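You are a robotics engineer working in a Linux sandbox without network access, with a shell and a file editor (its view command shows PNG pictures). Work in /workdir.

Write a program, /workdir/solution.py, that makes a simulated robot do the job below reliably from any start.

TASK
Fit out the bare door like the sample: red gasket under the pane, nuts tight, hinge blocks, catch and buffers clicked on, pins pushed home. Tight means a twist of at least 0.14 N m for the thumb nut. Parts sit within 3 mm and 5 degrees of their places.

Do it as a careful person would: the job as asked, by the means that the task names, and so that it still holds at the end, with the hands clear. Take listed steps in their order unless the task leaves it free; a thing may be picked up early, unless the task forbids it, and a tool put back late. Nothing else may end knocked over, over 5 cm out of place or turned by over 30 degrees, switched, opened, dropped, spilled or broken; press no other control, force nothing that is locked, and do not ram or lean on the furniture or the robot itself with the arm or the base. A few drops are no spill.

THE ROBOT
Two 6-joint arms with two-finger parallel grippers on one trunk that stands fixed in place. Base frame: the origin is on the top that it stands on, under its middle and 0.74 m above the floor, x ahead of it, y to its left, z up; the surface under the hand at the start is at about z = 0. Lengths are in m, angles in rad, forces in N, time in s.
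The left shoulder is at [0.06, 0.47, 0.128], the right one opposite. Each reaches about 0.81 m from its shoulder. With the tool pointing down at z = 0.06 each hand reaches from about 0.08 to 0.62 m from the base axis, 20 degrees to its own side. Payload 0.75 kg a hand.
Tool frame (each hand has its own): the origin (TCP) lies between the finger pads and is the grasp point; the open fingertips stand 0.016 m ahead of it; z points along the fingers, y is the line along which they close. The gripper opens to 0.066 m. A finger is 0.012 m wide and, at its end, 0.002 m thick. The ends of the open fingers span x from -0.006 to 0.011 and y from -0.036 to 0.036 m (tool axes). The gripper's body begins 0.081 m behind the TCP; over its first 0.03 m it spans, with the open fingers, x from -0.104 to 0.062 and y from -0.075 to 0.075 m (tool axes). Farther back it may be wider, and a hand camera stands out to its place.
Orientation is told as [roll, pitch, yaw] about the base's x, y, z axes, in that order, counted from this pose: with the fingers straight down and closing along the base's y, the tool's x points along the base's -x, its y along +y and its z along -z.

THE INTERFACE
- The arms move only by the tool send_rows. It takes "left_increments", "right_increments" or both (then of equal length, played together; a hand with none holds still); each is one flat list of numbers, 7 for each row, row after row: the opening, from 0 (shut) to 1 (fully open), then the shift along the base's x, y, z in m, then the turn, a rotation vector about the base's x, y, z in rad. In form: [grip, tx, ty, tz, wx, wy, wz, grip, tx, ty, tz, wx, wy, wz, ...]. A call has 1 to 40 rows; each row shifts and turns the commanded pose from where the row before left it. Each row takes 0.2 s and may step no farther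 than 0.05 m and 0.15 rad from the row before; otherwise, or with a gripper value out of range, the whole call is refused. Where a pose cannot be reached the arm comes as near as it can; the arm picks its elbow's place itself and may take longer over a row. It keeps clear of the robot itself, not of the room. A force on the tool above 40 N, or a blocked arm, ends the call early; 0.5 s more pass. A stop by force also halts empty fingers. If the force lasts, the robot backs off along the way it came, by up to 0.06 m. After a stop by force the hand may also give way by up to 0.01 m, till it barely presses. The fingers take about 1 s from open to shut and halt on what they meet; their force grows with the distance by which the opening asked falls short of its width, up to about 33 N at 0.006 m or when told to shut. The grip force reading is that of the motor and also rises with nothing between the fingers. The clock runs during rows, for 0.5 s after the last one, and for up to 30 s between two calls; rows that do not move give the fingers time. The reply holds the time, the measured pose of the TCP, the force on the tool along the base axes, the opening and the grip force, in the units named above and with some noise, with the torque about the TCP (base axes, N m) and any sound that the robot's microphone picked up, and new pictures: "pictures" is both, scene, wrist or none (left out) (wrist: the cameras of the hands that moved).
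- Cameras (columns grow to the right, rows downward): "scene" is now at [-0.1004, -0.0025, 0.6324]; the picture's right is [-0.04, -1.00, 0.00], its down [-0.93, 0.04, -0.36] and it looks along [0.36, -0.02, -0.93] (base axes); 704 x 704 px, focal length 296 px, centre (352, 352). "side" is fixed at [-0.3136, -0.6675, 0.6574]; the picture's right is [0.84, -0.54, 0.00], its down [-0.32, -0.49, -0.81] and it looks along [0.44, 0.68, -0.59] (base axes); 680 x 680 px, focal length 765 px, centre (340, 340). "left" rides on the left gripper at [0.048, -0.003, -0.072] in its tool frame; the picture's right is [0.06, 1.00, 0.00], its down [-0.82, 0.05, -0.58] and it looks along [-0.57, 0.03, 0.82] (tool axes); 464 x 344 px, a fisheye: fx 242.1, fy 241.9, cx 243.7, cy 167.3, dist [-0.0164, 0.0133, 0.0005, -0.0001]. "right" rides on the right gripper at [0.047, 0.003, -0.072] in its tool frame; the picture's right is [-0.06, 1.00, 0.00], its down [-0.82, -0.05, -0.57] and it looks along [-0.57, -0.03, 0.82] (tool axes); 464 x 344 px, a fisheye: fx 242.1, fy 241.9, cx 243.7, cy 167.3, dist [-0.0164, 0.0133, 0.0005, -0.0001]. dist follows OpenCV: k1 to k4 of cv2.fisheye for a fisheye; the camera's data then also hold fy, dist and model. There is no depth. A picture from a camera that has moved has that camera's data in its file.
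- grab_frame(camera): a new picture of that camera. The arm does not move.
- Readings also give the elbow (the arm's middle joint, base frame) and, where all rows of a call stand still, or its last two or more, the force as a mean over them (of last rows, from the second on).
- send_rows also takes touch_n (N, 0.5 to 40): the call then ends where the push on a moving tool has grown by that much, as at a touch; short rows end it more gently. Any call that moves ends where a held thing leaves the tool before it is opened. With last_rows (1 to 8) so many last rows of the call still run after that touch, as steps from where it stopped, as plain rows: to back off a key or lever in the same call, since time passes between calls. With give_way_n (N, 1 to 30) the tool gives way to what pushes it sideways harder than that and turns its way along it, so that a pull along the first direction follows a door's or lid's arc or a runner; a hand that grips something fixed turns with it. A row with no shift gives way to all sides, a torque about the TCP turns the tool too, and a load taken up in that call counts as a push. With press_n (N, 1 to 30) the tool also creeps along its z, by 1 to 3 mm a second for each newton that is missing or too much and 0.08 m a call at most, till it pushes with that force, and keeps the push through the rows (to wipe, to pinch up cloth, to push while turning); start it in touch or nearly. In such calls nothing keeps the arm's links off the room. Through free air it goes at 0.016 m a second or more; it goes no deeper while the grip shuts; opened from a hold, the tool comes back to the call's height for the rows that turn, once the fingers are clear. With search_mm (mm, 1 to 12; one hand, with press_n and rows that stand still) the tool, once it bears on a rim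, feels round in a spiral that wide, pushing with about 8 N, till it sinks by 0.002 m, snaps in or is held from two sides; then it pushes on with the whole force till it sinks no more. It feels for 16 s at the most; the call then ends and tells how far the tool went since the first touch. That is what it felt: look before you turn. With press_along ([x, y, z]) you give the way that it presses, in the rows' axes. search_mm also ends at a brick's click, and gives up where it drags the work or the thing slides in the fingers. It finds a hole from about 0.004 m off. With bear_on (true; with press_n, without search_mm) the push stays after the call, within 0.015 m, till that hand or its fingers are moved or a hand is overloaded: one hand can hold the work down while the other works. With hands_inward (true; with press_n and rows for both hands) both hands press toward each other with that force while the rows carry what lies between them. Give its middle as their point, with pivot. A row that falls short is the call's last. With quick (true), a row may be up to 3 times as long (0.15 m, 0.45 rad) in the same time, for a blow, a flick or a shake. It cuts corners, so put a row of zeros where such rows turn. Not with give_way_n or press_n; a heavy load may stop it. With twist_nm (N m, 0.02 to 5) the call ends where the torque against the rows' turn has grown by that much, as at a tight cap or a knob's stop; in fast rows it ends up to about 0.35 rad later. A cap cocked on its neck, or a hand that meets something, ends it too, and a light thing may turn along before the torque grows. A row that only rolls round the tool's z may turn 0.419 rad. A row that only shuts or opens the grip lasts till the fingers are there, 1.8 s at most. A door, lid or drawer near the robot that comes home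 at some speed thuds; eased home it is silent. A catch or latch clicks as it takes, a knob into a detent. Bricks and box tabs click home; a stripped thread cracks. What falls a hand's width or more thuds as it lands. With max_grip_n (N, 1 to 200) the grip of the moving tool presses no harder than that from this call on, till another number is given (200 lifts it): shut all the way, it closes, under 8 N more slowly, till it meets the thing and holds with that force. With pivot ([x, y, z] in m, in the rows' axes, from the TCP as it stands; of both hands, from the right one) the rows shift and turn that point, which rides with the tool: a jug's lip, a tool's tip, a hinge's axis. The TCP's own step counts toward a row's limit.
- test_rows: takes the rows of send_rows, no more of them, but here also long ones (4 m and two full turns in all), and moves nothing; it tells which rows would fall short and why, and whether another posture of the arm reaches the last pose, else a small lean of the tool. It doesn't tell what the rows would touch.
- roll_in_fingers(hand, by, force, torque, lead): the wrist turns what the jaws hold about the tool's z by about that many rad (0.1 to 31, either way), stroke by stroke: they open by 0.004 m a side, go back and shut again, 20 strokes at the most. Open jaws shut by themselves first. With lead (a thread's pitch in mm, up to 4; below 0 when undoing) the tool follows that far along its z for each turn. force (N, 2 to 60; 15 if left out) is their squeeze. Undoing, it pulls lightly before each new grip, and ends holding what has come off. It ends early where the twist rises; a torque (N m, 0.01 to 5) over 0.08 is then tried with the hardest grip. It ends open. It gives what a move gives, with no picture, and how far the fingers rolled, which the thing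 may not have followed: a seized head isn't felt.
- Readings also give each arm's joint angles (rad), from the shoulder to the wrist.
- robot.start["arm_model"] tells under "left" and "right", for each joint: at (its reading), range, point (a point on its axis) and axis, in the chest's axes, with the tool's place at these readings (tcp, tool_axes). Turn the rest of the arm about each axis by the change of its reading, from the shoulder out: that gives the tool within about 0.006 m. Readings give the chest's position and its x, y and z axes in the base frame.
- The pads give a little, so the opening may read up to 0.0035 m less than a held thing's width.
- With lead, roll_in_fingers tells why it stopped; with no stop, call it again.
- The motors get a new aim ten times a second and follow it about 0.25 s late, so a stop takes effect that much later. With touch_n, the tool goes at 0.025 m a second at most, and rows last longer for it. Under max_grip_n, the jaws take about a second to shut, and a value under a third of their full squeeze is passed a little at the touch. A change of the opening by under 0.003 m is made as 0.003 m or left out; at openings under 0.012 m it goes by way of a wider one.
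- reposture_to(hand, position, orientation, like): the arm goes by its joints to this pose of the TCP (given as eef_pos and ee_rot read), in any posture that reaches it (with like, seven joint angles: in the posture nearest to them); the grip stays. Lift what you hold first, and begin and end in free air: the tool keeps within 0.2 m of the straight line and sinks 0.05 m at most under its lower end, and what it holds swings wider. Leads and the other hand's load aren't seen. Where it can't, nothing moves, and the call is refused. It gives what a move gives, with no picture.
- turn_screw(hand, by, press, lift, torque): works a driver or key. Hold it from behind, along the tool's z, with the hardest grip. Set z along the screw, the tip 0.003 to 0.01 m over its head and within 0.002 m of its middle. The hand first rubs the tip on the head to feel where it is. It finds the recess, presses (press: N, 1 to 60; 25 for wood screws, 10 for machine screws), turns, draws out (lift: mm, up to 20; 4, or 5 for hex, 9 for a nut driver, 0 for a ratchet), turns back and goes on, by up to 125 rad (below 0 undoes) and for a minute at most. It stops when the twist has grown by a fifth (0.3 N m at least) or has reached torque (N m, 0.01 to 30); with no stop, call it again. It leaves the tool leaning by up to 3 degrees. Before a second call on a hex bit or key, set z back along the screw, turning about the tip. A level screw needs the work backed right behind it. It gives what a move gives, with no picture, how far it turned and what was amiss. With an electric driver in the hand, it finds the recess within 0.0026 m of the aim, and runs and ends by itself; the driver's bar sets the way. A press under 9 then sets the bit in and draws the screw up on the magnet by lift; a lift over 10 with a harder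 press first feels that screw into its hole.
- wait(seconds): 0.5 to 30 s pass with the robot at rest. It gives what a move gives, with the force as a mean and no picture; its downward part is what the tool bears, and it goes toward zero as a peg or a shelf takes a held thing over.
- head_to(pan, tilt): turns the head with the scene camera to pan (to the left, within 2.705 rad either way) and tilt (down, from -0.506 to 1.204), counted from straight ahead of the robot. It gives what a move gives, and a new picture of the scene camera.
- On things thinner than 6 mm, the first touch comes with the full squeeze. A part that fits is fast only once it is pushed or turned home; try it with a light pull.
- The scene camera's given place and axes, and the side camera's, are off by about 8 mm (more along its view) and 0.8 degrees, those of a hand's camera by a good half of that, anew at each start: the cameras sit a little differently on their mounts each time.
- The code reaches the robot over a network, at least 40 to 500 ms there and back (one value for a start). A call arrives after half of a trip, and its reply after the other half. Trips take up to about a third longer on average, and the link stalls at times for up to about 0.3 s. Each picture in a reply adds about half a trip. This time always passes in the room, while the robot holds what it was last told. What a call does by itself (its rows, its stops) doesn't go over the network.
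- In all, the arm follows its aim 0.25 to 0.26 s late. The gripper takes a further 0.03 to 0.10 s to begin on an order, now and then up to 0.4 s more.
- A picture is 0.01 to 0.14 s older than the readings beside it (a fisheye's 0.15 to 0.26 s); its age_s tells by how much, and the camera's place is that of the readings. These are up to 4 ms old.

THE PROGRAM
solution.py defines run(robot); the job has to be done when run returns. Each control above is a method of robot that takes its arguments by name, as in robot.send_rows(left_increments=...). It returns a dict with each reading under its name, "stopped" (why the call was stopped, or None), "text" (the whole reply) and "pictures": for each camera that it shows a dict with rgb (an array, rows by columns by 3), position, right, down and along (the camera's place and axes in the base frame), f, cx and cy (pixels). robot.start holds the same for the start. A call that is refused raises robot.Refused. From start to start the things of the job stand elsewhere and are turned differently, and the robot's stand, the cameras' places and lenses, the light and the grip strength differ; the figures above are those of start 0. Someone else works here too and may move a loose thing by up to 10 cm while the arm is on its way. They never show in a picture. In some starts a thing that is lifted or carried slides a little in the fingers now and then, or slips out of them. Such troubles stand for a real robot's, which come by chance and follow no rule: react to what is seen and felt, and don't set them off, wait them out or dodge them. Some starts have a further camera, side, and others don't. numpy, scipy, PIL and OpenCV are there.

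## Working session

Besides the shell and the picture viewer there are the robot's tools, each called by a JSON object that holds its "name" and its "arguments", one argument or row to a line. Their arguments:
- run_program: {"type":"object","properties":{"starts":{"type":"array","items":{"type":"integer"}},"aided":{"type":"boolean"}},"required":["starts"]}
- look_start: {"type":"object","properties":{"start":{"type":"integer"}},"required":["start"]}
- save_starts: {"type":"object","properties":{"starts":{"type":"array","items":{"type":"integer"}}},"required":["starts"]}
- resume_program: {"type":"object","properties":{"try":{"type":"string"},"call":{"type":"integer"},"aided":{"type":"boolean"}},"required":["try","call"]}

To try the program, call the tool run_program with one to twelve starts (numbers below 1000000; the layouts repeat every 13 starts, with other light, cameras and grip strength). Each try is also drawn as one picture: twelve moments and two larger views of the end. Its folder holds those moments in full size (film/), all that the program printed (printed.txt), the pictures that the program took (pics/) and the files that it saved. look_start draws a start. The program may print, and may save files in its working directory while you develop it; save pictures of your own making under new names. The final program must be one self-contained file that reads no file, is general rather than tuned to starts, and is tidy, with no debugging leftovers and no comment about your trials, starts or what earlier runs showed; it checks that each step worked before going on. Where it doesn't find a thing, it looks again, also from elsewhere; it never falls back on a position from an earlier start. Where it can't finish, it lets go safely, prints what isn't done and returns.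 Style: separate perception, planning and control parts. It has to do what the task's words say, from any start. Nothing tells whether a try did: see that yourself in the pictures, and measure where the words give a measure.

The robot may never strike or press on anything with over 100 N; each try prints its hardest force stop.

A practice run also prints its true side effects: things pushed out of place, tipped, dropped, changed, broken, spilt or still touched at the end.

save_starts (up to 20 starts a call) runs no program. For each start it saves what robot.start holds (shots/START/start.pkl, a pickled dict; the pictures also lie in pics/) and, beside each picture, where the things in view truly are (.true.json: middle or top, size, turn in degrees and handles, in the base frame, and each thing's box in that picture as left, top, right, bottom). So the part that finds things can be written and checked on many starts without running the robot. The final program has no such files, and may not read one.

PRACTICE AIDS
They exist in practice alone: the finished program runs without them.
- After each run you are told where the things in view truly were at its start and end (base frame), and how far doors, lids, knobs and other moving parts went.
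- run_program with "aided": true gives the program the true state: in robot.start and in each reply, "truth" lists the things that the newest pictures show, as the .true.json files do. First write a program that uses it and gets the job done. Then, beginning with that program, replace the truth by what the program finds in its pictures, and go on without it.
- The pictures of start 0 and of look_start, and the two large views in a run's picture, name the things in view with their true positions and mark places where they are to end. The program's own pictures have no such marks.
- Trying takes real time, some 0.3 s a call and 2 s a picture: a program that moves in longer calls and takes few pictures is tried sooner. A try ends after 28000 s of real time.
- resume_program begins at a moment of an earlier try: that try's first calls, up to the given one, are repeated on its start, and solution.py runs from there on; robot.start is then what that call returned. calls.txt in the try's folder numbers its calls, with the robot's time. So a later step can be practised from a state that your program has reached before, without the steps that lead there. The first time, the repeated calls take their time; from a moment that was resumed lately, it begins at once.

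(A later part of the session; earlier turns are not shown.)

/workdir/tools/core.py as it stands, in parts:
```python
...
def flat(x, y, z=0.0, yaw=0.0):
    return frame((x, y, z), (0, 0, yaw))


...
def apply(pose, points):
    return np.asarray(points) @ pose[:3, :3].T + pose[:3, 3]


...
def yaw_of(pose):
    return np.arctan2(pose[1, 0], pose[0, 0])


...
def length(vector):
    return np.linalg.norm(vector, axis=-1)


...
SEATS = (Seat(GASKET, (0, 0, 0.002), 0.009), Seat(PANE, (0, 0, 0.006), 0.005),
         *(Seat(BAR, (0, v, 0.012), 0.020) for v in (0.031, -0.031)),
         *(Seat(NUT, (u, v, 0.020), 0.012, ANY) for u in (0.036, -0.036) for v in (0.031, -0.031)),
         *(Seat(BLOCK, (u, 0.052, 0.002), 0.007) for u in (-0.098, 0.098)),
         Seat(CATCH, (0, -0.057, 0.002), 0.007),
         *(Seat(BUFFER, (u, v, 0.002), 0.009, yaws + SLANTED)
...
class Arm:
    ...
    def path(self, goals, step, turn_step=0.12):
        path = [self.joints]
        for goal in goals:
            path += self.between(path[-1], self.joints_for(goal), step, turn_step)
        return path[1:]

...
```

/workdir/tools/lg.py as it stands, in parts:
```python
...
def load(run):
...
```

View /workdir/view/a.png

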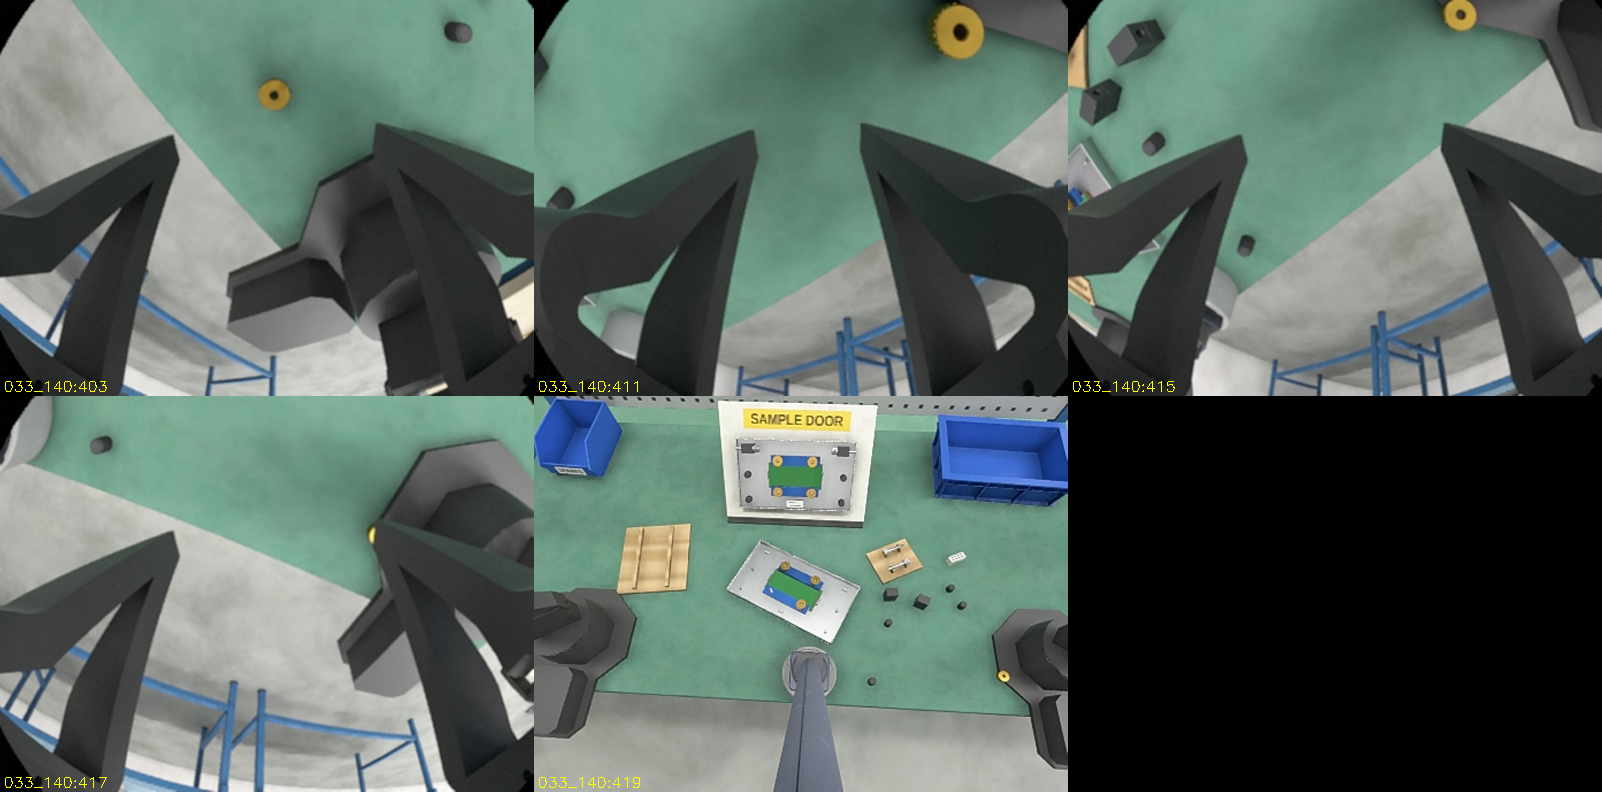

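```bash
cd /workdir; cat > /tmp/mast.py <<'EOF'
import sys; sys.path.insert(0,'/workdir/tools')
from lg import *
import glob,os
rows=[]
for d in sorted(glob.glob('/workdir/runs/0[23][0368]_start1[0-4]*')):
    run=os.path.basename(d)
    try: L=load(run)
    except Exception as e: continue
    out=[]
    idx=[i for i,e in enumerate(L) if e.get('pre') and e['pre'].get('state') is not None]
    def door(i):
        s=L[i]['pre']['state'][38:41]; return flat(s[0],s[1],0,s[2])
    i0=45; 
    tags=[e.get('tag') for e in L]
    ib=next((i for i,t in enumerate(tags) if t and 'place buffer' in t), len(L)-1)
    for i in (i0,ib,len(L)-1):
        D=door(min(i,len(L)-1)); m=min(length(apply(D,s.place)[:2]) for s in SEATS)
        out.append('(%4.0f %4.0f %4.0f) %4.0f'%(D[0,3]*1e3,D[1,3]*1e3,np.degrees(yaw_of(D)),m*1e3))
    rows.append((int(run.split('start')[1])%13,run,out))
for r in sorted(rows): print(r[0],r[1],' | '.join(r[2]))
EOF
./py /tmp/mast.py; cat tools/devtail.py
```

```text
0 026_start104 ( 208  -30  -97)  153 | ( 205  -36  -97)  151 | ( 198  -34  -96)  144
0 028_start117 ( 207  -30  -97)  152 | ( 201  -39 -100)  148 | ( 201  -39 -100)  148
0 030_start130 ( 206  -31  -97)  151 | ( 201  -39  -97)  148 | ( 196  -37  -96)  143
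0 033_start143 ( 207  -31  -97)  152 | ( 195  -47 -102)  144 | ( 189  -46 -100)  138
1 026_start105 ( 193   77 -111)  106 | ( 197   77 -113)  109 | ( 193   80 -111)  108
1 028_start118 ( 193   76 -111)  107 | ( 190   80 -109)  107 | ( 187   81 -108)  105
1 030_start131 ( 193   76 -111)  107 | ( 189   69 -109)  106 | ( 185   72 -108)  104
1 033_start144 ( 195   76 -111)  109 | ( 194   70 -118)  100 | ( 191   73 -116)   99
2 026_start106 ( 185   17  -71)  131 | ( 183    6  -72)  129 | ( 179    6  -74)  125
2 028_start119 ( 185   16  -71)  131 | ( 181    7  -71)  128 | ( 178    8  -73)  124
2 030_start132 ( 185   16  -71)  131 | ( 181   10  -73)  127 | ( 181   11  -72)  127
2 033_start145 ( 185   16  -71)  131 | ( 182   11  -73)  127 | ( 179   11  -74)  125
3 026_start107 ( 182   95 -100)  113 | ( 180  100 -103)  107 | ( 180  100 -103)  107
3 028_start120 ( 183   95 -100)  114 | ( 176   96 -101)  105 | ( 173   97 -101)  103
3 030_start133 ( 181   94 -100)  112 | ( 181   97  -99)  113 | ( 175  102  -97)  111
3 033_start146 ( 182   94 -100)  113 | ( 177   95 -101)  106 | ( 174   95 -102)  103
4 026_start108 ( 157   54  -98)  101 | ( 154   47 -102)   94 | ( 150   46 -101)   91
4 028_start121 ( 157   54  -98)  100 | ( 150   62  -97)   92 | ( 147   64  -96)   90
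4 030_start134 ( 156   55  -97)  100 | ( 146   61  -96)   93 | ( 143   63  -95)   89
4 033_start147 ( 157   54  -98)  101 | ( 151   56 -108)   75 | ( 151   56 -108)   74
5 026_start109 ( 161  -25 -102)  106 | ( 160  -27 -102)  106 | ( 160  -27 -102)  106
5 028_start122 ( 160  -25 -102)  105 | ( 154  -46 -109)  104 | ( 152  -46 -108)  102
5 030_start135 ( 158  -26 -103)  103 | ( 160  -39 -109)  108 | ( 157  -39 -107)  105
6 026_start110 ( 197   60 -112)  111 | ( 186   60 -112)  100 | ( 182   61 -111)   99
6 028_start123 ( 196   61 -112)  110 | ( 186   69 -113)   98 | ( 184   71 -111)   98
6 033_start136 ( 196   61 -112)  110 | ( 190   58 -113)  103 | ( 187   62 -111)  103
7 026_start111 ( 213   54  -78)  162 | ( 204   47  -78)  153 | ( 200   47  -78)  148
7 030_start124 ( 211   53  -78)  161 | ( 210   49  -81)  159 | ( 206   50  -82)  155
7 033_start137 ( 211   53  -78)  161 | ( 204   64  -83)  158 | ( 200   65  -83)  155
8 028_start112 ( 196   30 -123)  101 | ( 192   -0 -126)  103 | ( 189    5 -122)  106
8 030_start125 ( 197   30 -122)  102 | ( 194   20 -123)  102 | ( 192   21 -121)  102
8 033_start138 ( 196   30 -123)  101 | ( 194   15 -123)  104 | ( 189   20 -119)  103
9 026_start100 ( 195   29  -82)  140 | ( 189   17  -85)  133 | ( 186   16  -86)  130
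9 028_start113 ( 194   29  -82)  139 | ( 192   21  -83)  136 | ( 188   19  -84)  132
9 030_start126 ( 194   30  -82)  139 | ( 195   12  -86)  139 | ( 190   11  -87)  134
9 033_start139 ( 194   30  -82)  139 | ( 191   22  -83)  135 | ( 188   20  -84)  132
10 026_start101 ( 186   41 -115)  100 | ( 189   43 -116)  100 | ( 189   43 -116)  100
10 028_start114 ( 186   41 -115)  100 | ( 183   30 -116)  100 | ( 183   30 -116)  100
10 030_start127 ( 187   40 -115)  102 | ( 183   27 -112)  107 | ( 181   27 -112)  106
10 033_start140 ( 187   42 -115)  101 | ( 185   39 -115)  101 | ( 185   39 -115)  101
11 026_start102 ( 168   43  -72)  116 | ( 166   32  -74)  112 | ( 163   31  -76)  109
11 028_start115 ( 167   42  -73)  116 | ( 163   24  -78)  108 | ( 159   22  -79)  103
11 030_start128 ( 167   42  -73)  115 | ( 161   27  -77)  106 | ( 157   24  -80)  101
11 033_start141 ( 167   42  -73)  116 | ( 164   31  -76)  110 | ( 162   30  -77)  108
12 026_start103 ( 197   48  -94)  148 | ( 195   39  -91)  144 | ( 191   40  -91)  141
12 028_start116 ( 198   47  -94)  149 | ( 194   55  -97)  136 | ( 188   60  -95)  133
12 030_start129 ( 199   46  -94)  149 | ( 202   40  -94)  151 | ( 202   40  -94)  151
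12 033_start142 ( 199   47  -94)  149 | ( 200   57  -98)  140 | ( 194   59  -97)  136
# ---------------------------------------------------------------- development only
import os, pickle, time, re, traceback
np.set_printoptions(precision=1, suppress=True, linewidth=200, floatmode='fixed', sign=' ')
START = int(re.search(r'start(\d+)', os.getcwd()).group(1)) if re.search(r'start(\d+)', os.getcwd()) else -1


class Spy:
    """Logs the calls."""
    def __init__(self, robot):
        self.inner, self.start, self.Refused = robot, robot.start, robot.Refused
        self.count, self.rig, self.t, self.truth, self.tag = 0, None, robot.start.get('t', 0), robot.start.get('truth'), ''
        self.file = open('log.pkl', 'wb'); self.notes = open('notes.txt', 'w')
        self.dump(dict(n=0, name='start', r=self.strip(robot.start)))

    def strip(self, r):
        r = dict(r)
        r['pictures'] = {k: {a: b for a, b in v.items() if a != 'rgb'} for k, v in (r.get('pictures') or {}).items()}
        return r

    def dump(self, e):
        pickle.dump(e, self.file); self.file.flush()

    def note(self, *a):
        print('[%d %.0fs]' % (self.count, self.t), *a, file=self.notes, flush=True)

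    def __getattr__(self, name):
        f = getattr(self.inner, name)
        def call(**kw):
            self.count += 1
            pre = None
            if self.rig:
                c = self.rig.calibration
                pre = dict(state=c.state.copy(), cov=c.covariance.astype(np.float64).copy(), window=c.window_open,
                           joints={s: a.joints.copy() for s, a in ((a.side, a) for a in self.rig.arms)},
                           slack={a.side: a.slack.copy() for a in self.rig.arms}, held={a.side: None if a.grasp is None else (a.grasp.kind.name, a.held.copy()) for a in self.rig.arms})
            try:
                r = f(**kw)
            except self.Refused as e:
                self.note('REFUSED', name, str(e)[:300]); raise
            self.t = r.get('t', self.t)
            if r.get('truth'): self.truth = r['truth']
            self.dump(dict(n=self.count, name=name, kw=kw, r=self.strip(r), pre=pre, tag=self.tag))
            extra = [l for l in r.get('text', '').split('\n') if not re.match(r'(t:|left_|right_|left joints|right joints|chest|head pan|taken|every row|picture|stops so far)', l)]
            if r.get('stopped') or (extra and name != 'test_rows'):
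                self.note('  >', name, 'STOP:' + str(r['stopped'])[:200] if r.get('stopped') else '', ' | '.join(extra)[:400])
            return r
        return call


SPY = None
def note(*a): SPY.note(*a)
def fs(f): return 'NONE' if not f else 'sur %.0f share %.2f %s' % (f.surprise, f.share, ' '.join('%d/%d' % x for x in zip(f.support, f.shown) if x[1] or x[0]))
```

```bash
cd /workdir; grep -n "TROUBLE" runs/033_start1{36,37,38,39,41,42,43,44,45,46}/notes.txt | cut -c1-200; for s in 136 137 138 139 140 141 142 143 144 145 146 147; do echo "== $s"; grep "SEATED turns\|LIFT" runs/033_start$s/notes.txt | sed 's/.*SEATED turns//; s/.*LIFT/LIFT/' | tr '\n' ';'; echo; done; sed -n 296,412p runs/033_start147/notes.txt | grep -v "centre" | cut -c1-190
```

```text
runs/033_start139/notes.txt:415:[540 1126s] TROUBLE the hinge block is not where it was seen
runs/033_start141/notes.txt:36:[52 113s] TROUBLE the left hand was stopped: stopped in row 21 (left hand): the held thing left the tool; the commanded pose is now the measured one
runs/033_start141/notes.txt:38:[53 114s] TROUBLE the gasket has left the hand
runs/033_start144/notes.txt:195:[277 465s] TROUBLE the thumb nut is not where it was seen
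runs/033_start146/notes.txt:100:[109 205s] TROUBLE the left hand was stopped: stopped in row 5 (left hand): the held thing left the tool; the commanded pose is now the measured one
runs/033_start146/notes.txt:102:[110 206s] TROUBLE the glazing bar has left the hand
runs/033_start146/notes.txt:361:[541 925s] TROUBLE the right hand falls short
== 136
 6.14 twists [ 213.3]; 6.21 twists [ 186.7  200.0]; 6.74 twists [ 213.3]; 6.02 twists [ 213.3];
== 137
 6.35 twists [ 180.0  196.7  200.0]; 6.23 twists [ 183.3  216.7]; 6.08 twists [ 203.3]; 6.16 twists [ 206.7];
== 138
 6.08 twists [ 223.3]; 6.09 twists [ 203.3]; 6.09 twists [ 210.0]; 6.06 twists [ 203.3];
== 139
 6.11 twists [ 233.3]; 6.12 twists [ 216.7]; 6.01 twists [ 203.3]; 6.09 twists [ 230.0];
== 140
 6.20 twists [ 216.7]; 6.14 twists [ 220.0]; 6.18 twists [ 190.0  220.0];
== 141
 6.41 twists [ 180.0  153.3  180.0]; 6.41 twists [ 170.0  190.0  186.7]; 6.39 twists [ 160.0  180.0  163.3]; 6.33 twists [ 170.0  186.7  160.0];
== 142
 6.11 twists [ 223.3]; 6.30 twists [ 196.7  196.7  206.7]; 6.04 twists [ 203.3]; 6.11 twists [ 206.7];
== 143
 6.34 twists [ 186.7  160.0  160.0]; 6.37 twists [ 180.0  176.7  153.3]; 6.39 twists [ 156.7  183.3  173.3]; 6.31 twists [ 170.0  153.3  163.3];
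== 144
 6.39 twists [ 220.0]; 6.35 twists [ 193.3  193.3  196.7]; 6.19 twists [ 170.0  220.0]; 6.35 twists [ 173.3  170.0  183.3];
== 145
 6.25 twists [ 190.0  210.0]; 6.20 twists [ 186.7  206.7]; 6.17 twists [ 196.7  206.7]; 6.05 twists [ 203.3];
== 146
 6.31 twists [ 196.7  186.7  203.3]; 6.42 twists [ 200.0  173.3  176.7]; 6.10 twists [ 206.7]; 6.30 twists [ 153.3  190.0  210.0];
== 147
 6.40 twists [ 196.7  196.7  196.7]; 6.61 twists [ 103.3  153.3  123.3  143.3  166.7]; 6.66 twists [ 156.7  143.3  163.3  160.0  170.0]; 6.61 twists [ 150.0  143.3  126.7  160.0  156.7];
[531 831s] TAKE right thumb nut [   5.5 -159.5    0.0]
[533 837s]   locate thumb nut mat sur 0 share 1.00 9/9 4/4 5/5 9/9 8/8 8/8 8/8 [-0.2 -0.1  0.0  0.0  0.0 -0.0]
[535 837s]   grasp turn 0 lean 0.0 at 0 0 crowd 0.00 1
[536 839s]   locate thumb nut mat NONE [ 0.0  0.0  0.0  0.0  0.0  0.0]
[540 841s]   locate thumb nut mat sur 0 share 1.00 9/9 8/8 8/8 8/8 8/8 [-0.1  1.0  0.0  0.0  0.0 -0.0]
[542 841s]   grasp turn 330 lean 0.0 at 0 0 crowd 0.00 1
[543 845s]   locate thumb nut mat sur 0 share 1.00 7/7 5/5 8/8 8/8 8/8 8/8 [-0.0  1.0  0.0  0.0  0.0 -0.0]
[545 848s]     descend -0.9 F [ 0.4 -0.9  1.4]
[546 849s]   pinch w 18.6
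[546 849s]   gripped w 18.6 miss [ 0.1  0.5  1.2  6.0 -1.6 -5.7] F [ 0.4 -0.6  2.8]
[548 851s]   held | sur 0 share 1.05 [ 0.0  0.2 -0.4 -0.1 -0.2 -0.0] | sur 1 share 1.04 [ 1.4  0.2 -2.3 -0.0 -0.1  0.0] w 18.6
[550 851s] PLACE right thumb nut at (-36, 31) mm on the door
[553 856s]   door ok sur 4 share 0.85 26/27 28/28 38/40 45/66 [ 2.0  0.8  0.0  1.1  1.0 -2.0]
[553 856s]   held | sur 0 share 1.05 [-0.0 -0.0 -0.0  0.1 -0.3 -0.0] | sur 1 share 1.00 [ 1.6 -0.0 -2.4  0.1 -0.1 -0.0] w 18.6
[554 858s]   door ok sur 1 share 0.80 20/22 27/27 44/50 40/64 [-0.0 -0.4 -0.0  1.3  0.8  0.6]
[554 858s]   held | sur 0 share 1.05 [-0.0 -0.0 -0.1  0.0 -0.4 -0.0] | sur 1 share 1.04 [ 1.9 -0.1 -3.0  0.2 -0.1 -0.0] w 18.6
[556 858s]   stroke -2.85 2.85
[558 863s]   axis error [-4.7  8.2 -0.2] sway [   -0.2    19.5   -36.9    -8.3    33.5 -2588.9]
[559 864s]   door ok sur 1 share 0.98 39/43 31/31 39/39 49/49 [ 0.3  0.4 -0.2 -0.1 -0.1 -1.8]
[559 864s]   held | sur 0 share 1.05 [ 0.0  0.0 -0.0 -0.1 -0.2 -0.0] | sur 0 share 1.00 [ 1.2 -0.0 -1.8  0.1 -0.1 -0.0] w 18.6
[561 867s]     dip 7.0: 0.58 [ 0.5 -0.7  5.7] F [-1.9 -9.2  2.6]
[562 868s]     dip 7.0: 0.91 [ 1.0  0.4 -0.7] F [ 0.7 -5.5  2.6]
[562 868s]   enter [ 0.0  0.0] at [-0.8  0.6  5.9] tilt [-0.5  4.0  6.2] F [ 0.7 -5.5  2.6]
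[565 879s]   stays [-0.7 -0.2  5.0] False False
[565 879s]    rests [-1.1 -0.3  8.3] lean [ 0.9  3.3] roll 2.84 F [-0.5 -9.1  3.1] Tz 0.100 w 18.6
[569 886s]   door ok sur 0 share 0.90 48/52 22/22 34/34 52/65 [-0.3  0.3 -0.4 -0.2 -0.2 -0.2]
[571 888s]    regripped [-0.5  0.4  5.7] lean [10.7 -6.4] roll -2.84 F [ -1.6 -11.3  -0.7] Tz 0.060 w 18.6
[572 895s]    turned [-0.4  0.5  4.6] lean [13.3 -7.9] roll 2.84 F [ 1.5  3.8  6.6] Tz 0.080 w 18.6
[576 902s]   door ok sur 0 share 0.90 50/54 30/30 34/35 52/66 [ 0.3 -0.1  0.1 -0.4 -0.1 -0.1]
[578 905s]    regripped [ 0.0  0.3  7.3] lean [14.3 -6.1] roll -2.84 F [ 1.1  0.2  4.0] Tz -0.020 w 18.6
[579 913s]    turned [ 0.2  0.1  6.0] lean [11.8 -7.9] roll 2.83 F [ 2.0  6.7  7.4] Tz 0.060 w 18.6
[583 920s]   door ok sur 1 share 0.90 49/53 27/27 33/33 50/63 [-0.2 -0.0  0.3 -0.1  1.8 -0.3]
[588 925s]    regripped [ 0.2 -0.1  6.4] lean [ 12.9 -11.6] roll -2.84 F [ 2.2  4.7  0.0] Tz 0.070 w 18.9
[589 932s]    turned [ 2.3  0.3  6.0] lean [ 14.5 -16.4] roll 2.84 F [ 1.5  4.1  0.2] Tz 0.080 w 18.6
[593 939s]   door ok sur 4 share 0.90 50/54 28/28 32/33 50/63 [-2.5 -0.4 -0.1  0.3  2.4  9.2]
[597 944s]    regripped [-0.6  0.2  5.6] lean [11.9 -9.9] roll -2.84 F [ 2.4  9.7  0.4] Tz -0.060 w 18.9
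[598 953s]    turned [ 0.5 -0.8  6.0] lean [  7.9 -16.8] roll 2.83 F [ 2.9  6.1 -3.1] Tz 0.090 w 18.6
[601 959s]   door ok sur 1 share 0.90 49/54 25/25 32/32 50/62 [-1.0  0.5 -0.3  0.3  0.0  5.3]
[606 965s]    regripped [-1.4  0.2  6.4] lean [15.2 -9.4] roll -2.84 F [ 2.2 11.9 -0.8] Tz -0.050 w 18.6
[607 973s]    turned [-0.3  0.3  6.4] lean [ 11.0 -16.7] roll 2.83 F [-0.8 -3.0 -5.8] Tz 0.090 w 18.6
[610 979s]   door ok sur 3 share 0.89 50/55 21/22 31/32 48/60 [-1.6 -1.1 -0.3 -0.5  0.4 15.2]
[614 984s]    regripped [-1.3  0.4  7.2] lean [ 21.5 -18.8] roll -2.84 F [ 1.7  7.9 -0.4] Tz 0.060 w 18.6
[615 990s]   > send_rows STOP:stopped in row 23 (right hand): the held thing left the tool; the commanded pose is now the measured one stopped in row 23 (right hand): the held thing left the
[615 990s]    stopped [ -1.0 -10.2   9.1] lean [ 10.4 -18.6] roll 1.57 F [-1.8 -7.1 -0.9] Tz -0.040 w 0.0
[615 990s]    felt [] twist 0.000 drag 0.080 w 0.0
[619 997s]   door ok sur 6 share 0.88 47/52 17/17 39/39 56/73 [ 1.5 -2.3  0.1 -0.7  1.2 13.7]
[626 1006s]    regripped [ 3.5 -0.3  5.6] lean [ 8.2 -8.3] roll -2.88 F [-1.7 -9.5  0.2] Tz -0.030 w 18.6
[643 1024s]    felt [10 16 16 15  8 15 13 11 10  6  5  8 -2  5  5 15 12] twist 0.157 drag 0.080 w 18.6
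[647 1029s]   door ok sur 0 share 0.89 49/55 7/7 34/34 51/62 [ 0.4 -0.4 -0.1 -0.2 -0.5  0.5]
[650 1033s]    regripped [ 3.2 -0.4  3.4] lean [ 25.5 -18.2] roll -2.84 F [-1.2 -4.1  2.4] Tz -0.010 w 18.6
[667 1051s]    felt [  6  12  13  18  11  14  14  12   7  10   5   2   4   2   4  14  19] twist 0.143 drag 0.080 w 18.6
[671 1056s]   door ok sur 0 share 0.90 50/56 33/34 48/56 [ 0.1 -0.4 -0.2 -0.4 -0.8  0.1]
[680 1067s]    regripped [ 3.6 -1.0  5.6] lean [ 0.3 -8.1] roll -2.87 F [-0.2 -3.6 -0.7] Tz 0.040 w 18.6
[697 1085s]    felt [  2   9  11  13  18  18  12  16  13   9  11   9   9   2   6   8  10] twist 0.163 drag 0.080 w 18.6
[701 1091s]   door ok sur 0 share 0.89 48/54 5/6 33/33 50/60 [-0.0  0.0 -0.3 -0.2 -0.3  2.1]
[703 1094s]    regripped [ 1.7 -0.2  5.1] lean [16.6 -5.6] roll -2.84 F [-0.3 -1.4  3.4] Tz 0.050 w 18.9
[720 1112s]    felt [  7   3   4  11  16  16  16  14  15  14   7  10   3   7   3   5   8] twist 0.160 drag 0.080 w 18.6
[724 1117s]   door ok sur 0 share 0.90 50/56 15/15 33/33 50/60 [ 0.1 -0.0 -0.1 -0.4 -0.3 -4.1]
[728 1122s]    regripped [ 4.0 -1.0  3.9] lean [ 16.0 -21.0] roll -2.85 F [-1.1 -4.9  0.1] Tz -0.060 w 18.9
[745 1140s]    felt [  7   7   1  13  15  13  14  19  18  13  16  10   7   9   6   3   8] twist 0.170 drag 0.080 w 18.6
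[749 1145s]   door ok sur 1 share 0.85 60/60 101/103 50/84 [-0.7 -0.4  0.0  0.1 -0.1 11.4]
[749 1145s]   nut height sur 1 share 1.00 3/3 3/3 9/9 8/8 8/8 8/8 9/9 [ 0.1  0.2 -1.5 -0.9  0.4 -0.0]
[749 1145s]   SEATED turns 6.66 twists [ 156.7  143.3  163.3  160.0  170.0]
[749 1145s] TAKE right thumb nut [   5.5 -159.5    0.0]
[751 1150s]   locate thumb nut mat NONE [ 0.0  0.0  0.0  0.0  0.0  0.0]
[755 1152s]   locate thumb nut mat sur 0 share 1.00 7/7 2/2 7/7 8/8 10/10 8/8 [ 0.2  0.2  0.0  0.0  0.0  0.0]
[756 1152s]   grasp turn 150 lean 0.0 at 0 0 crowd 0.00 1
[757 1155s]   locate thumb nut mat sur 0 share 1.00 8/8 6/6 6/6 8/8 8/8 8/8 [ 1.6 -1.1  0.0  0.0  0.0 -0.0]
[759 1158s]     descend -1.0 F [-0.3 -0.6  1.7]
[760 1159s]   pinch w 18.9
[760 1159s]   gripped w 18.9 miss [-0.2  0.6  1.1  1.0  1.1 -4.6] F [ 0.1  0.2  2.1]
[761 1161s]   held | sur 0 share 1.10 [ 0.2  0.4 -0.3 -0.1 -0.2 -0.0] | sur 1 share 1.00 [ 1.5  0.3 -2.1 -0.1 -0.1 -0.0] w 18.6
[762 1161s] PLACE right thumb nut at (0, 0) mm on the door
[764 1167s]   door ok sur 1 share 0.99 55/55 55/55 35/35 22/23 [-0.2 -0.3  0.1 -0.2  0.9  3.4]
[764 1167s]   held | sur 0 share 1.05 [-0.0 -0.1 -0.0  0.3 -0.4 -0.0] | sur 0 share 1.00 [ 1.1 -0.1 -1.9  0.5 -0.2 -0.0] w 18.6
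[765 1168s]   door ok sur 5 share 1.01 38/38 44/44 19/18 22/22 [-0.5 -0.3  0.6  0.3  1.8  2.2]
[765 1168s]   held | sur 0 share 1.10 [-0.1  0.0 -0.1 -0.1 -0.4 -0.0] | sur 0 share 1.00 [ 0.8 -0.0 -1.5  0.0 -0.1 -0.0] w 18.6
[766 1170s]   lower [-0.1 -0.4 20.6] F [-0.2  1.0  2.6]
[767 1171s]   lower [  1.7   0.3  12.4] F [ 0.1 -0.1  2.1]
[768 1172s]   lower [ 0.6 -0.1  5.4] F [-0.6 -1.4  2.4]
[769 1174s]   lower [-0.1 -0.8  1.2] F [ 0.6  0.0  5.1]
[770 1175s]   lower [-0.2 -1.0  1.0] F [ 0.8  2.0  9.3]
```

```bash
cd /workdir; sed -n 350,385p runs/033_start146/notes.txt | cut -c1-260; sed -n 180,205p runs/033_start144/notes.txt | cut -c1-200;  sed -n 405,430p runs/033_start139/notes.txt | cut -c1-200; cat exp/resume.py; cat exp/r1.py; cat exp/j3.py; cat /tmp/ed.py
```

```text
[527 895s]    regripped [ 1.4  1.0  8.2] lean [-17.0   6.8] roll -2.84 F [ 1.2 -3.5  0.3] Tz 0.060 w 19.0
[528 900s]   > send_rows STOP:stopped in row 22 (left hand): the torque grew by the amount asked; the commanded pose is now the measured one stopped in row 22 (left hand): the torque grew by the amount asked; the commanded pose is now the measured one
[528 900s]    stopped [-0.3  1.8  8.2] lean [-13.8  11.9] roll 1.17 F [ 0.3  2.7  0.2] Tz -0.230 w 18.5
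[532 905s]    felt [ 17  19  22  21] twist 0.207 drag 0.040 w 18.5
[535 908s]   door ok sur 0 share 0.99 22/23 49/49 72/74 88/88 [-0.4 -0.9 -0.1  0.1  0.1  3.6]
[535 908s]   nut height sur 1 share 1.00 5/5 7/7 8/8 8/8 8/8 8/8 [ 0.1  0.2 -1.2 -0.9  0.3 -0.0]
[535 908s]   SEATED turns 6.10 twists [ 206.7]
[536 916s] TAKE right thumb nut [ 47.0 -98.5   0.0]
[538 923s]   locate thumb nut mat sur 0 share 1.00 9/9 3/3 2/2 9/9 8/8 8/8 8/8 [ 0.2  0.0  0.0  0.0  0.0  0.0]
[540 923s]   grasp turn 0 lean 0.0 at 0 0 crowd 0.00 1
[541 925s]   > send_rows  right hand out of reach, approached as far as the arm can: row 1 (row 1: the arm would meet the robot's body; short by 0.004 m and 0.017 rad)
[541 925s] TROUBLE the right hand falls short
[543 926s] TAKE right thumb nut [ 47.0 -98.5   0.0]
[547 929s]   locate thumb nut mat sur 0 share 1.00 9/9 2/2 2/2 9/9 8/8 8/8 8/8 [ 0.1 -0.1  0.0  0.0  0.0 -0.0]
[558 929s]   grasp turn 300 lean 0.0 at 0 0 crowd 0.00 1
[559 934s]   locate thumb nut mat sur 0 share 1.00 1/1 1/1 9/9 8/8 8/8 8/8 9/9 [-0.2  0.5  0.0  0.0  0.0 -0.0]
[561 937s]     descend -1.1 F [ 0.8 -0.3  2.0]
[562 938s]   pinch w 18.5
[562 938s]   gripped w 18.5 miss [-0.5  1.2  1.2  0.1  2.5 -1.2] F [-0.7  0.7  3.4]
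[564 940s]   held | sur 0 share 1.10 [ 0.2  0.1 -0.1  0.1 -0.1 -0.0] | sur 0 share 1.05 [ 1.2  0.0 -1.3  0.1 -0.1 -0.0] w 18.5
[566 940s] PLACE right thumb nut at (40, 0) mm on the door
[569 944s]   door ok sur 1 share 0.99 57/58 38/38 21/21 26/26 [-0.3  0.1 -0.1  0.4 -2.5  3.4]
[569 944s]   held | sur 1 share 0.82 [-0.0  0.1 -0.0 -0.8 -0.0 -0.0] | sur 0 share 0.82 [ 0.9  0.1 -1.3 -0.5  0.1 -0.0] w 18.5
[570 946s]   door ok sur 1 share 1.01 51/51 15/14 22/22 41/41 [-0.3 -0.2  0.3 -0.4 -0.1  0.5]
[570 946s]   held | sur 0 share 0.48 [ 0.0 -0.1 -0.0  0.2 -0.2 -0.0] | sur 0 share 0.45 [ 0.7 -0.1 -0.9  0.3 -0.1 -0.0] w 18.5
[571 948s]   lower [-1.3  0.8 20.2] F [-1.0  2.0  2.2]
[572 949s]   lower [ 0.1 -2.3 10.7] F [ 0.4  4.2  0.7]
[573 950s]   lower [-0.4 -0.9  6.2] F [-2.5 -8.3 -0.7]
[574 951s]   lower [ 0.4  1.5 -0.3] F [ 0.0 -0.6  0.2]
[577 959s] TAKE left thumb nut [ 174.4   48.6   12.0]
[579 964s]   locate thumb nut green sur 0 share 1.00 2/2 2/2 9/9 8/8 8/8 8/8 9/9 [ 0.2 -0.3  0.0  0.0  0.0 -0.0]
[580 964s]   grasp turn 330 lean 0.0 at 0 0 crowd 0.04 1
[581 967s]   locate thumb nut green sur 0 share 1.00 6/6 4/4 8/8 8/8 10/10 8/8 [-0.9  0.5  0.0  0.0  0.0 -0.0]
[583 970s]     descend -2.4 F [ 0.1  2.3  1.2]
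[584 971s]     descend 1.0 F [ 1.4 -5.5 -1.8]
[585 972s]   pinch w 18.5
[253 432s]   door REJECTED sur 122 share 0.99 53/54 32/32 41/41 [ 0.0  0.0  0.0  0.0  0.0  0.0]
[254 434s]   door ok sur 45 share 0.99 53/54 36/37 52/52 [ -8.8  -3.4  -0.7  -1.9   2.9 103.2]
[257 438s]     centre [ -0.9   1.7 -14.1 -18.2  14.2   1.2]
[258 440s]     centre [ -0.6   1.1  -1.2 -10.9   0.4   0.1]
[259 441s]     centre [ -1.3  -0.2  -0.2 -15.2   3.3  -1.4]
[260 442s]     centre [ -0.3  -0.8   0.4 -17.7  -0.9   0.6]
[261 443s]    regripped [ 0.5  0.1  6.1] lean [-6.4 12.9] roll -2.86 F [-1.0 -2.0  0.6] Tz -0.020 w 18.4
[262 444s]   > send_rows STOP:stopped in row 2 (right hand): the torque grew by the amount asked; the commanded pose is now the measured one stopped in row 2 (right hand): the torque grew by the amoun
[262 444s]    stopped [-1.1  0.3  6.3] lean [-4.6 19.1] roll -2.81 F [ 0.4  2.3 -1.1] Tz -0.210 w 18.5
[269 452s]    felt [ 17  21   8   6  21  25  20] twist 0.220 drag 0.070 w 17.9
[273 457s]   door ok sur 2 share 0.99 48/49 44/45 66/66 [-2.4  0.4 -0.0  1.0  0.8 19.2]
[273 457s]   nut height sur 1 share 1.00 7/7 7/7 8/8 8/8 8/8 8/8 [ 0.1  0.2 -0.1 -0.9  0.4  0.0]
[273 457s]   SEATED turns 6.39 twists [ 220.0]
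[273 457s] TAKE right thumb nut [  28.8 -311.5    0.0]
[275 463s]   locate thumb nut mat NONE [ 0.0  0.0  0.0  0.0  0.0  0.0]
[277 465s] TROUBLE the thumb nut is not where it was seen
[279 474s] TAKE right thumb nut [ 125.0 -327.5    0.0]
[281 480s]   locate thumb nut mat sur 0 share 1.00 8/8 2/2 9/9 8/8 8/8 8/8 8/8 [-0.1 -0.1  0.0  0.0  0.0  0.0]
[292 480s]   grasp turn 300 lean 0.0 at 0 0 crowd 0.08 1
[293 486s]   locate thumb nut mat sur 0 share 1.00 1/1 2/2 9/9 8/8 8/8 8/8 9/9 [-0.4 -0.1  0.0  0.0  0.0 -0.0]
[295 489s]     descend 1.1 F [-4.0 -1.5 10.8]
[296 490s]     descend 1.0 F [-5.0 -2.2 16.8]
[297 491s]   pinch w 18.7
[297 491s]   gripped w 18.7 miss [ 0.6  0.9  0.8  8.2 -3.6 -5.1] F [-2.9  1.0  4.0]
[298 493s]   held | sur 1 share 1.00 [ 0.4  0.4 -0.3 -0.2 -0.2 -0.0] | sur 1 share 1.00 [ 1.8  0.3 -1.9 -0.2 -0.1 -0.0] w 18.7
[299 493s] PLACE right thumb nut at (36, -31) mm on the door
[528 1100s]   held | sur 0 share 0.62 [-0.0 -0.1 -0.1  0.6 -1.0  0.0] | sur 0 share 0.61 [ 0.4 -0.0 -1.0 -0.4 -1.5  0.3] w 17.3
[530 1103s]     dip 4.2: 1.15 [-0.3  1.4  1.7] F [-1.0  2.0  4.6]
[531 1105s]     dip 4.2: 1.22 [ 0.1  0.8 -3.4] F [-0.9  1.1  4.5]
[531 1105s]   enter [ 0.0  0.0] at [ 0.7 -0.2  0.4] tilt [-9.4 -9.1 -0.5] F [-0.9  1.1  4.5]
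[532 1107s]   > send_rows  heard: snap
[532 1107s]   press 15 z 32.2 F [-2.6  6.4 13.9]
[533 1110s]   relaxed [ 0.7 -0.1 -0.8] F [-1.2  1.9  1.6]
[535 1113s]   door ok sur 0 share 1.00 45/45 36/36 55/55 [ 0.1 -0.0 -0.1  0.3  0.5 -2.4]
[536 1118s] TAKE right hinge block [ 174.5 -195.2    0.0]
[538 1123s]   locate hinge block mat NONE [ 0.0  0.0  0.0  0.0  0.0  0.0]
[540 1126s] TROUBLE the hinge block is not where it was seen
[542 1131s] TAKE right hinge block [ 190.0 -133.1    0.0]
[544 1139s]   locate hinge block mat sur 1 share 0.83 70/81 25/25 79/81 1/25 [-0.4  0.9  0.0  0.0  0.0 27.9]
[545 1139s]   grasp turn 0 lean 0.0 at 0 0 crowd 0.00 1
[546 1141s]   locate hinge block mat sur 0 share 0.84 74/81 25/25 80/81 0/25 [-0.0 -0.6  0.0  0.0  0.0 -1.4]
[548 1145s]     descend 0.8 F [ 1.1  1.8  2.2]
[549 1146s]   pinch w 17.3
[549 1146s]   gripped w 17.3 miss [-0.2 -0.5  0.0 -5.9 -4.7 -4.2] F [-0.1  1.4  6.1]
[550 1148s]   held | sur 3 share 0.97 [ 0.1 -0.0 -0.8 -6.4 -7.3 -6.9] | sur 2 share 0.99 [ 0.8 -0.0 -1.9 -6.1 -9.7 -6.7] w 17.3
[551 1148s] PLACE right hinge block at (98, 52) mm on the door
[553 1152s]   door ok sur 2 share 0.93 69/69 24/35 90/97 39/39 [ 0.2  1.1 -0.0 -1.7 -1.4  2.5]
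[553 1152s]   held | sur 1 share 0.97 [ 0.1 -0.1  0.1  0.8 -1.9 -1.1] | sur 0 share 0.97 [ 0.4 -0.1 -0.3  1.5 -9.1 -2.1] w 17.3
[554 1154s]   door ok sur 0 share 0.94 67/69 23/33 93/94 30/30 [ 0.0  0.1  0.1 -0.8  0.4  0.8]
[554 1154s]   held | sur 0 share 0.62 [ 0.0  0.0 -0.0  1.0 -0.0 -0.3] | sur 0 share 0.64 [ 0.6  0.0 -1.1  0.8 -0.5 -0.4] w 17.3
[556 1157s]     dip 5.8: 0.68 [-0.1 -0.4  2.5] F [-2.0 -3.0  5.0]
[557 1158s]     dip 5.8: 1.03 [ 0.2  0.0 -3.4] F [ 1.3  1.4  6.7]
def resumed(robot, run, call, done):
    """A Job as it stood after this call of an earlier try."""
    global SPY
    import glob
    L = []; f = open(f'/workdir/runs/{run}/log.pkl', 'rb')
    while True:
        try: L.append(pickle.load(f))
        except Exception: break
    files = sorted(glob.glob(f'/workdir/runs/{run}/pics/*.png'), key=lambda p: int(os.path.basename(p).split('_')[0]))
    by, cnt = {}, {}
    for p in files: by.setdefault(os.path.basename(p)[:-4].split('_')[1], []).append(p)
    scenes = []
    for e in L:
        for k, v in e['r']['pictures'].items():
            i = cnt.get(k, 0); cnt[k] = i + 1
            if e['n'] == 0 or (k == 'scene' and not scenes):
                v['rgb'] = cv2.imread(by[k][i])[..., ::-1]
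                if e['n']: scenes.append(v)
    now = robot.start
    SPY = Spy(robot); SPY.start = L[0]['r']
    rig = Rig(SPY); SPY.rig = rig
    pre = L[call + 1]['pre']; c = rig.calibration
    last = next(e['r'] for e in L[call::-1] if 'left_eef_pos' in e['r'])
    notes = open(f'/workdir/runs/{run}/notes.txt').read()
    kinds = {k.name: k for k in KINDS}
    for arm in rig.arms:
        arm.joints = None; arm.read(now if 'left_eef_pos' in now else last); arm.slack = pre['slack'][arm.side]
        arm.overhang = float(re.search(r'OVERHANG %s (\S+)' % arm.side, notes).group(1)) / 1e3
        arm.axis = arm.chain.pose(arm.joints + arm.slack + arm.SAG)[:3, 2]
        arm.opening = FULL_OPENING * next(e['kw'][arm.side + '_increments'][-7] for e in L[call::-1] if e['name'] == 'send_rows' and arm.side + '_increments' in e['kw'])
        if pre['held'][arm.side]:
            arm.grasp, arm.held = Grasp(kinds[pre['held'][arm.side][0]]), pre['held'][arm.side][1]
    c.state, c.covariance, c.window_open = pre['state'].copy(), pre['cov'].copy(), pre['window']
    rig.done = [SEATS[i] for i in done]
    first = next(e['pre'] for e in L if e.get('tag', '').startswith('take'))
    lookout = Lookout.__new__(Lookout); lookout.rig, lookout.calibration = rig, c
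    lookout.bench = Bench(scenes[0], flat(*first['state'][38:40], 0, first['state'][40]), [arm.chain.foot for arm in rig.arms])
    job = Job.__new__(Job); job.rig, job.calibration, job.lookout = rig, c, lookout
    job.handler, job.wanted, job.misses = None, None, []
    return job


def guarded(body):
    def run(robot):
        try:
            body(robot)
        except Exception:
            note(traceback.format_exc())
        note('END')
    return run
@guarded
def run(robot):
    job = resumed(robot, '030_start129', 133, (0, 1, 2, 3))
    job.fit(SEATS[4])
real_run = run


def run(robot):
    global SPY
    SPY = Spy(robot)
    try:
        real_run(SPY)
        SPY.grab_frame(camera="scene")
    except Exception:
        note(traceback.format_exc())
    note('END')
import re
def sub(f, a, b, n=1):
    p=f if f[0]=='/' else '/workdir/src/'+f; s=open(p).read()
    assert s.count(a)==n, (f, a, s.count(a))
    open(p,'w').write(s.replace(a,b))
```

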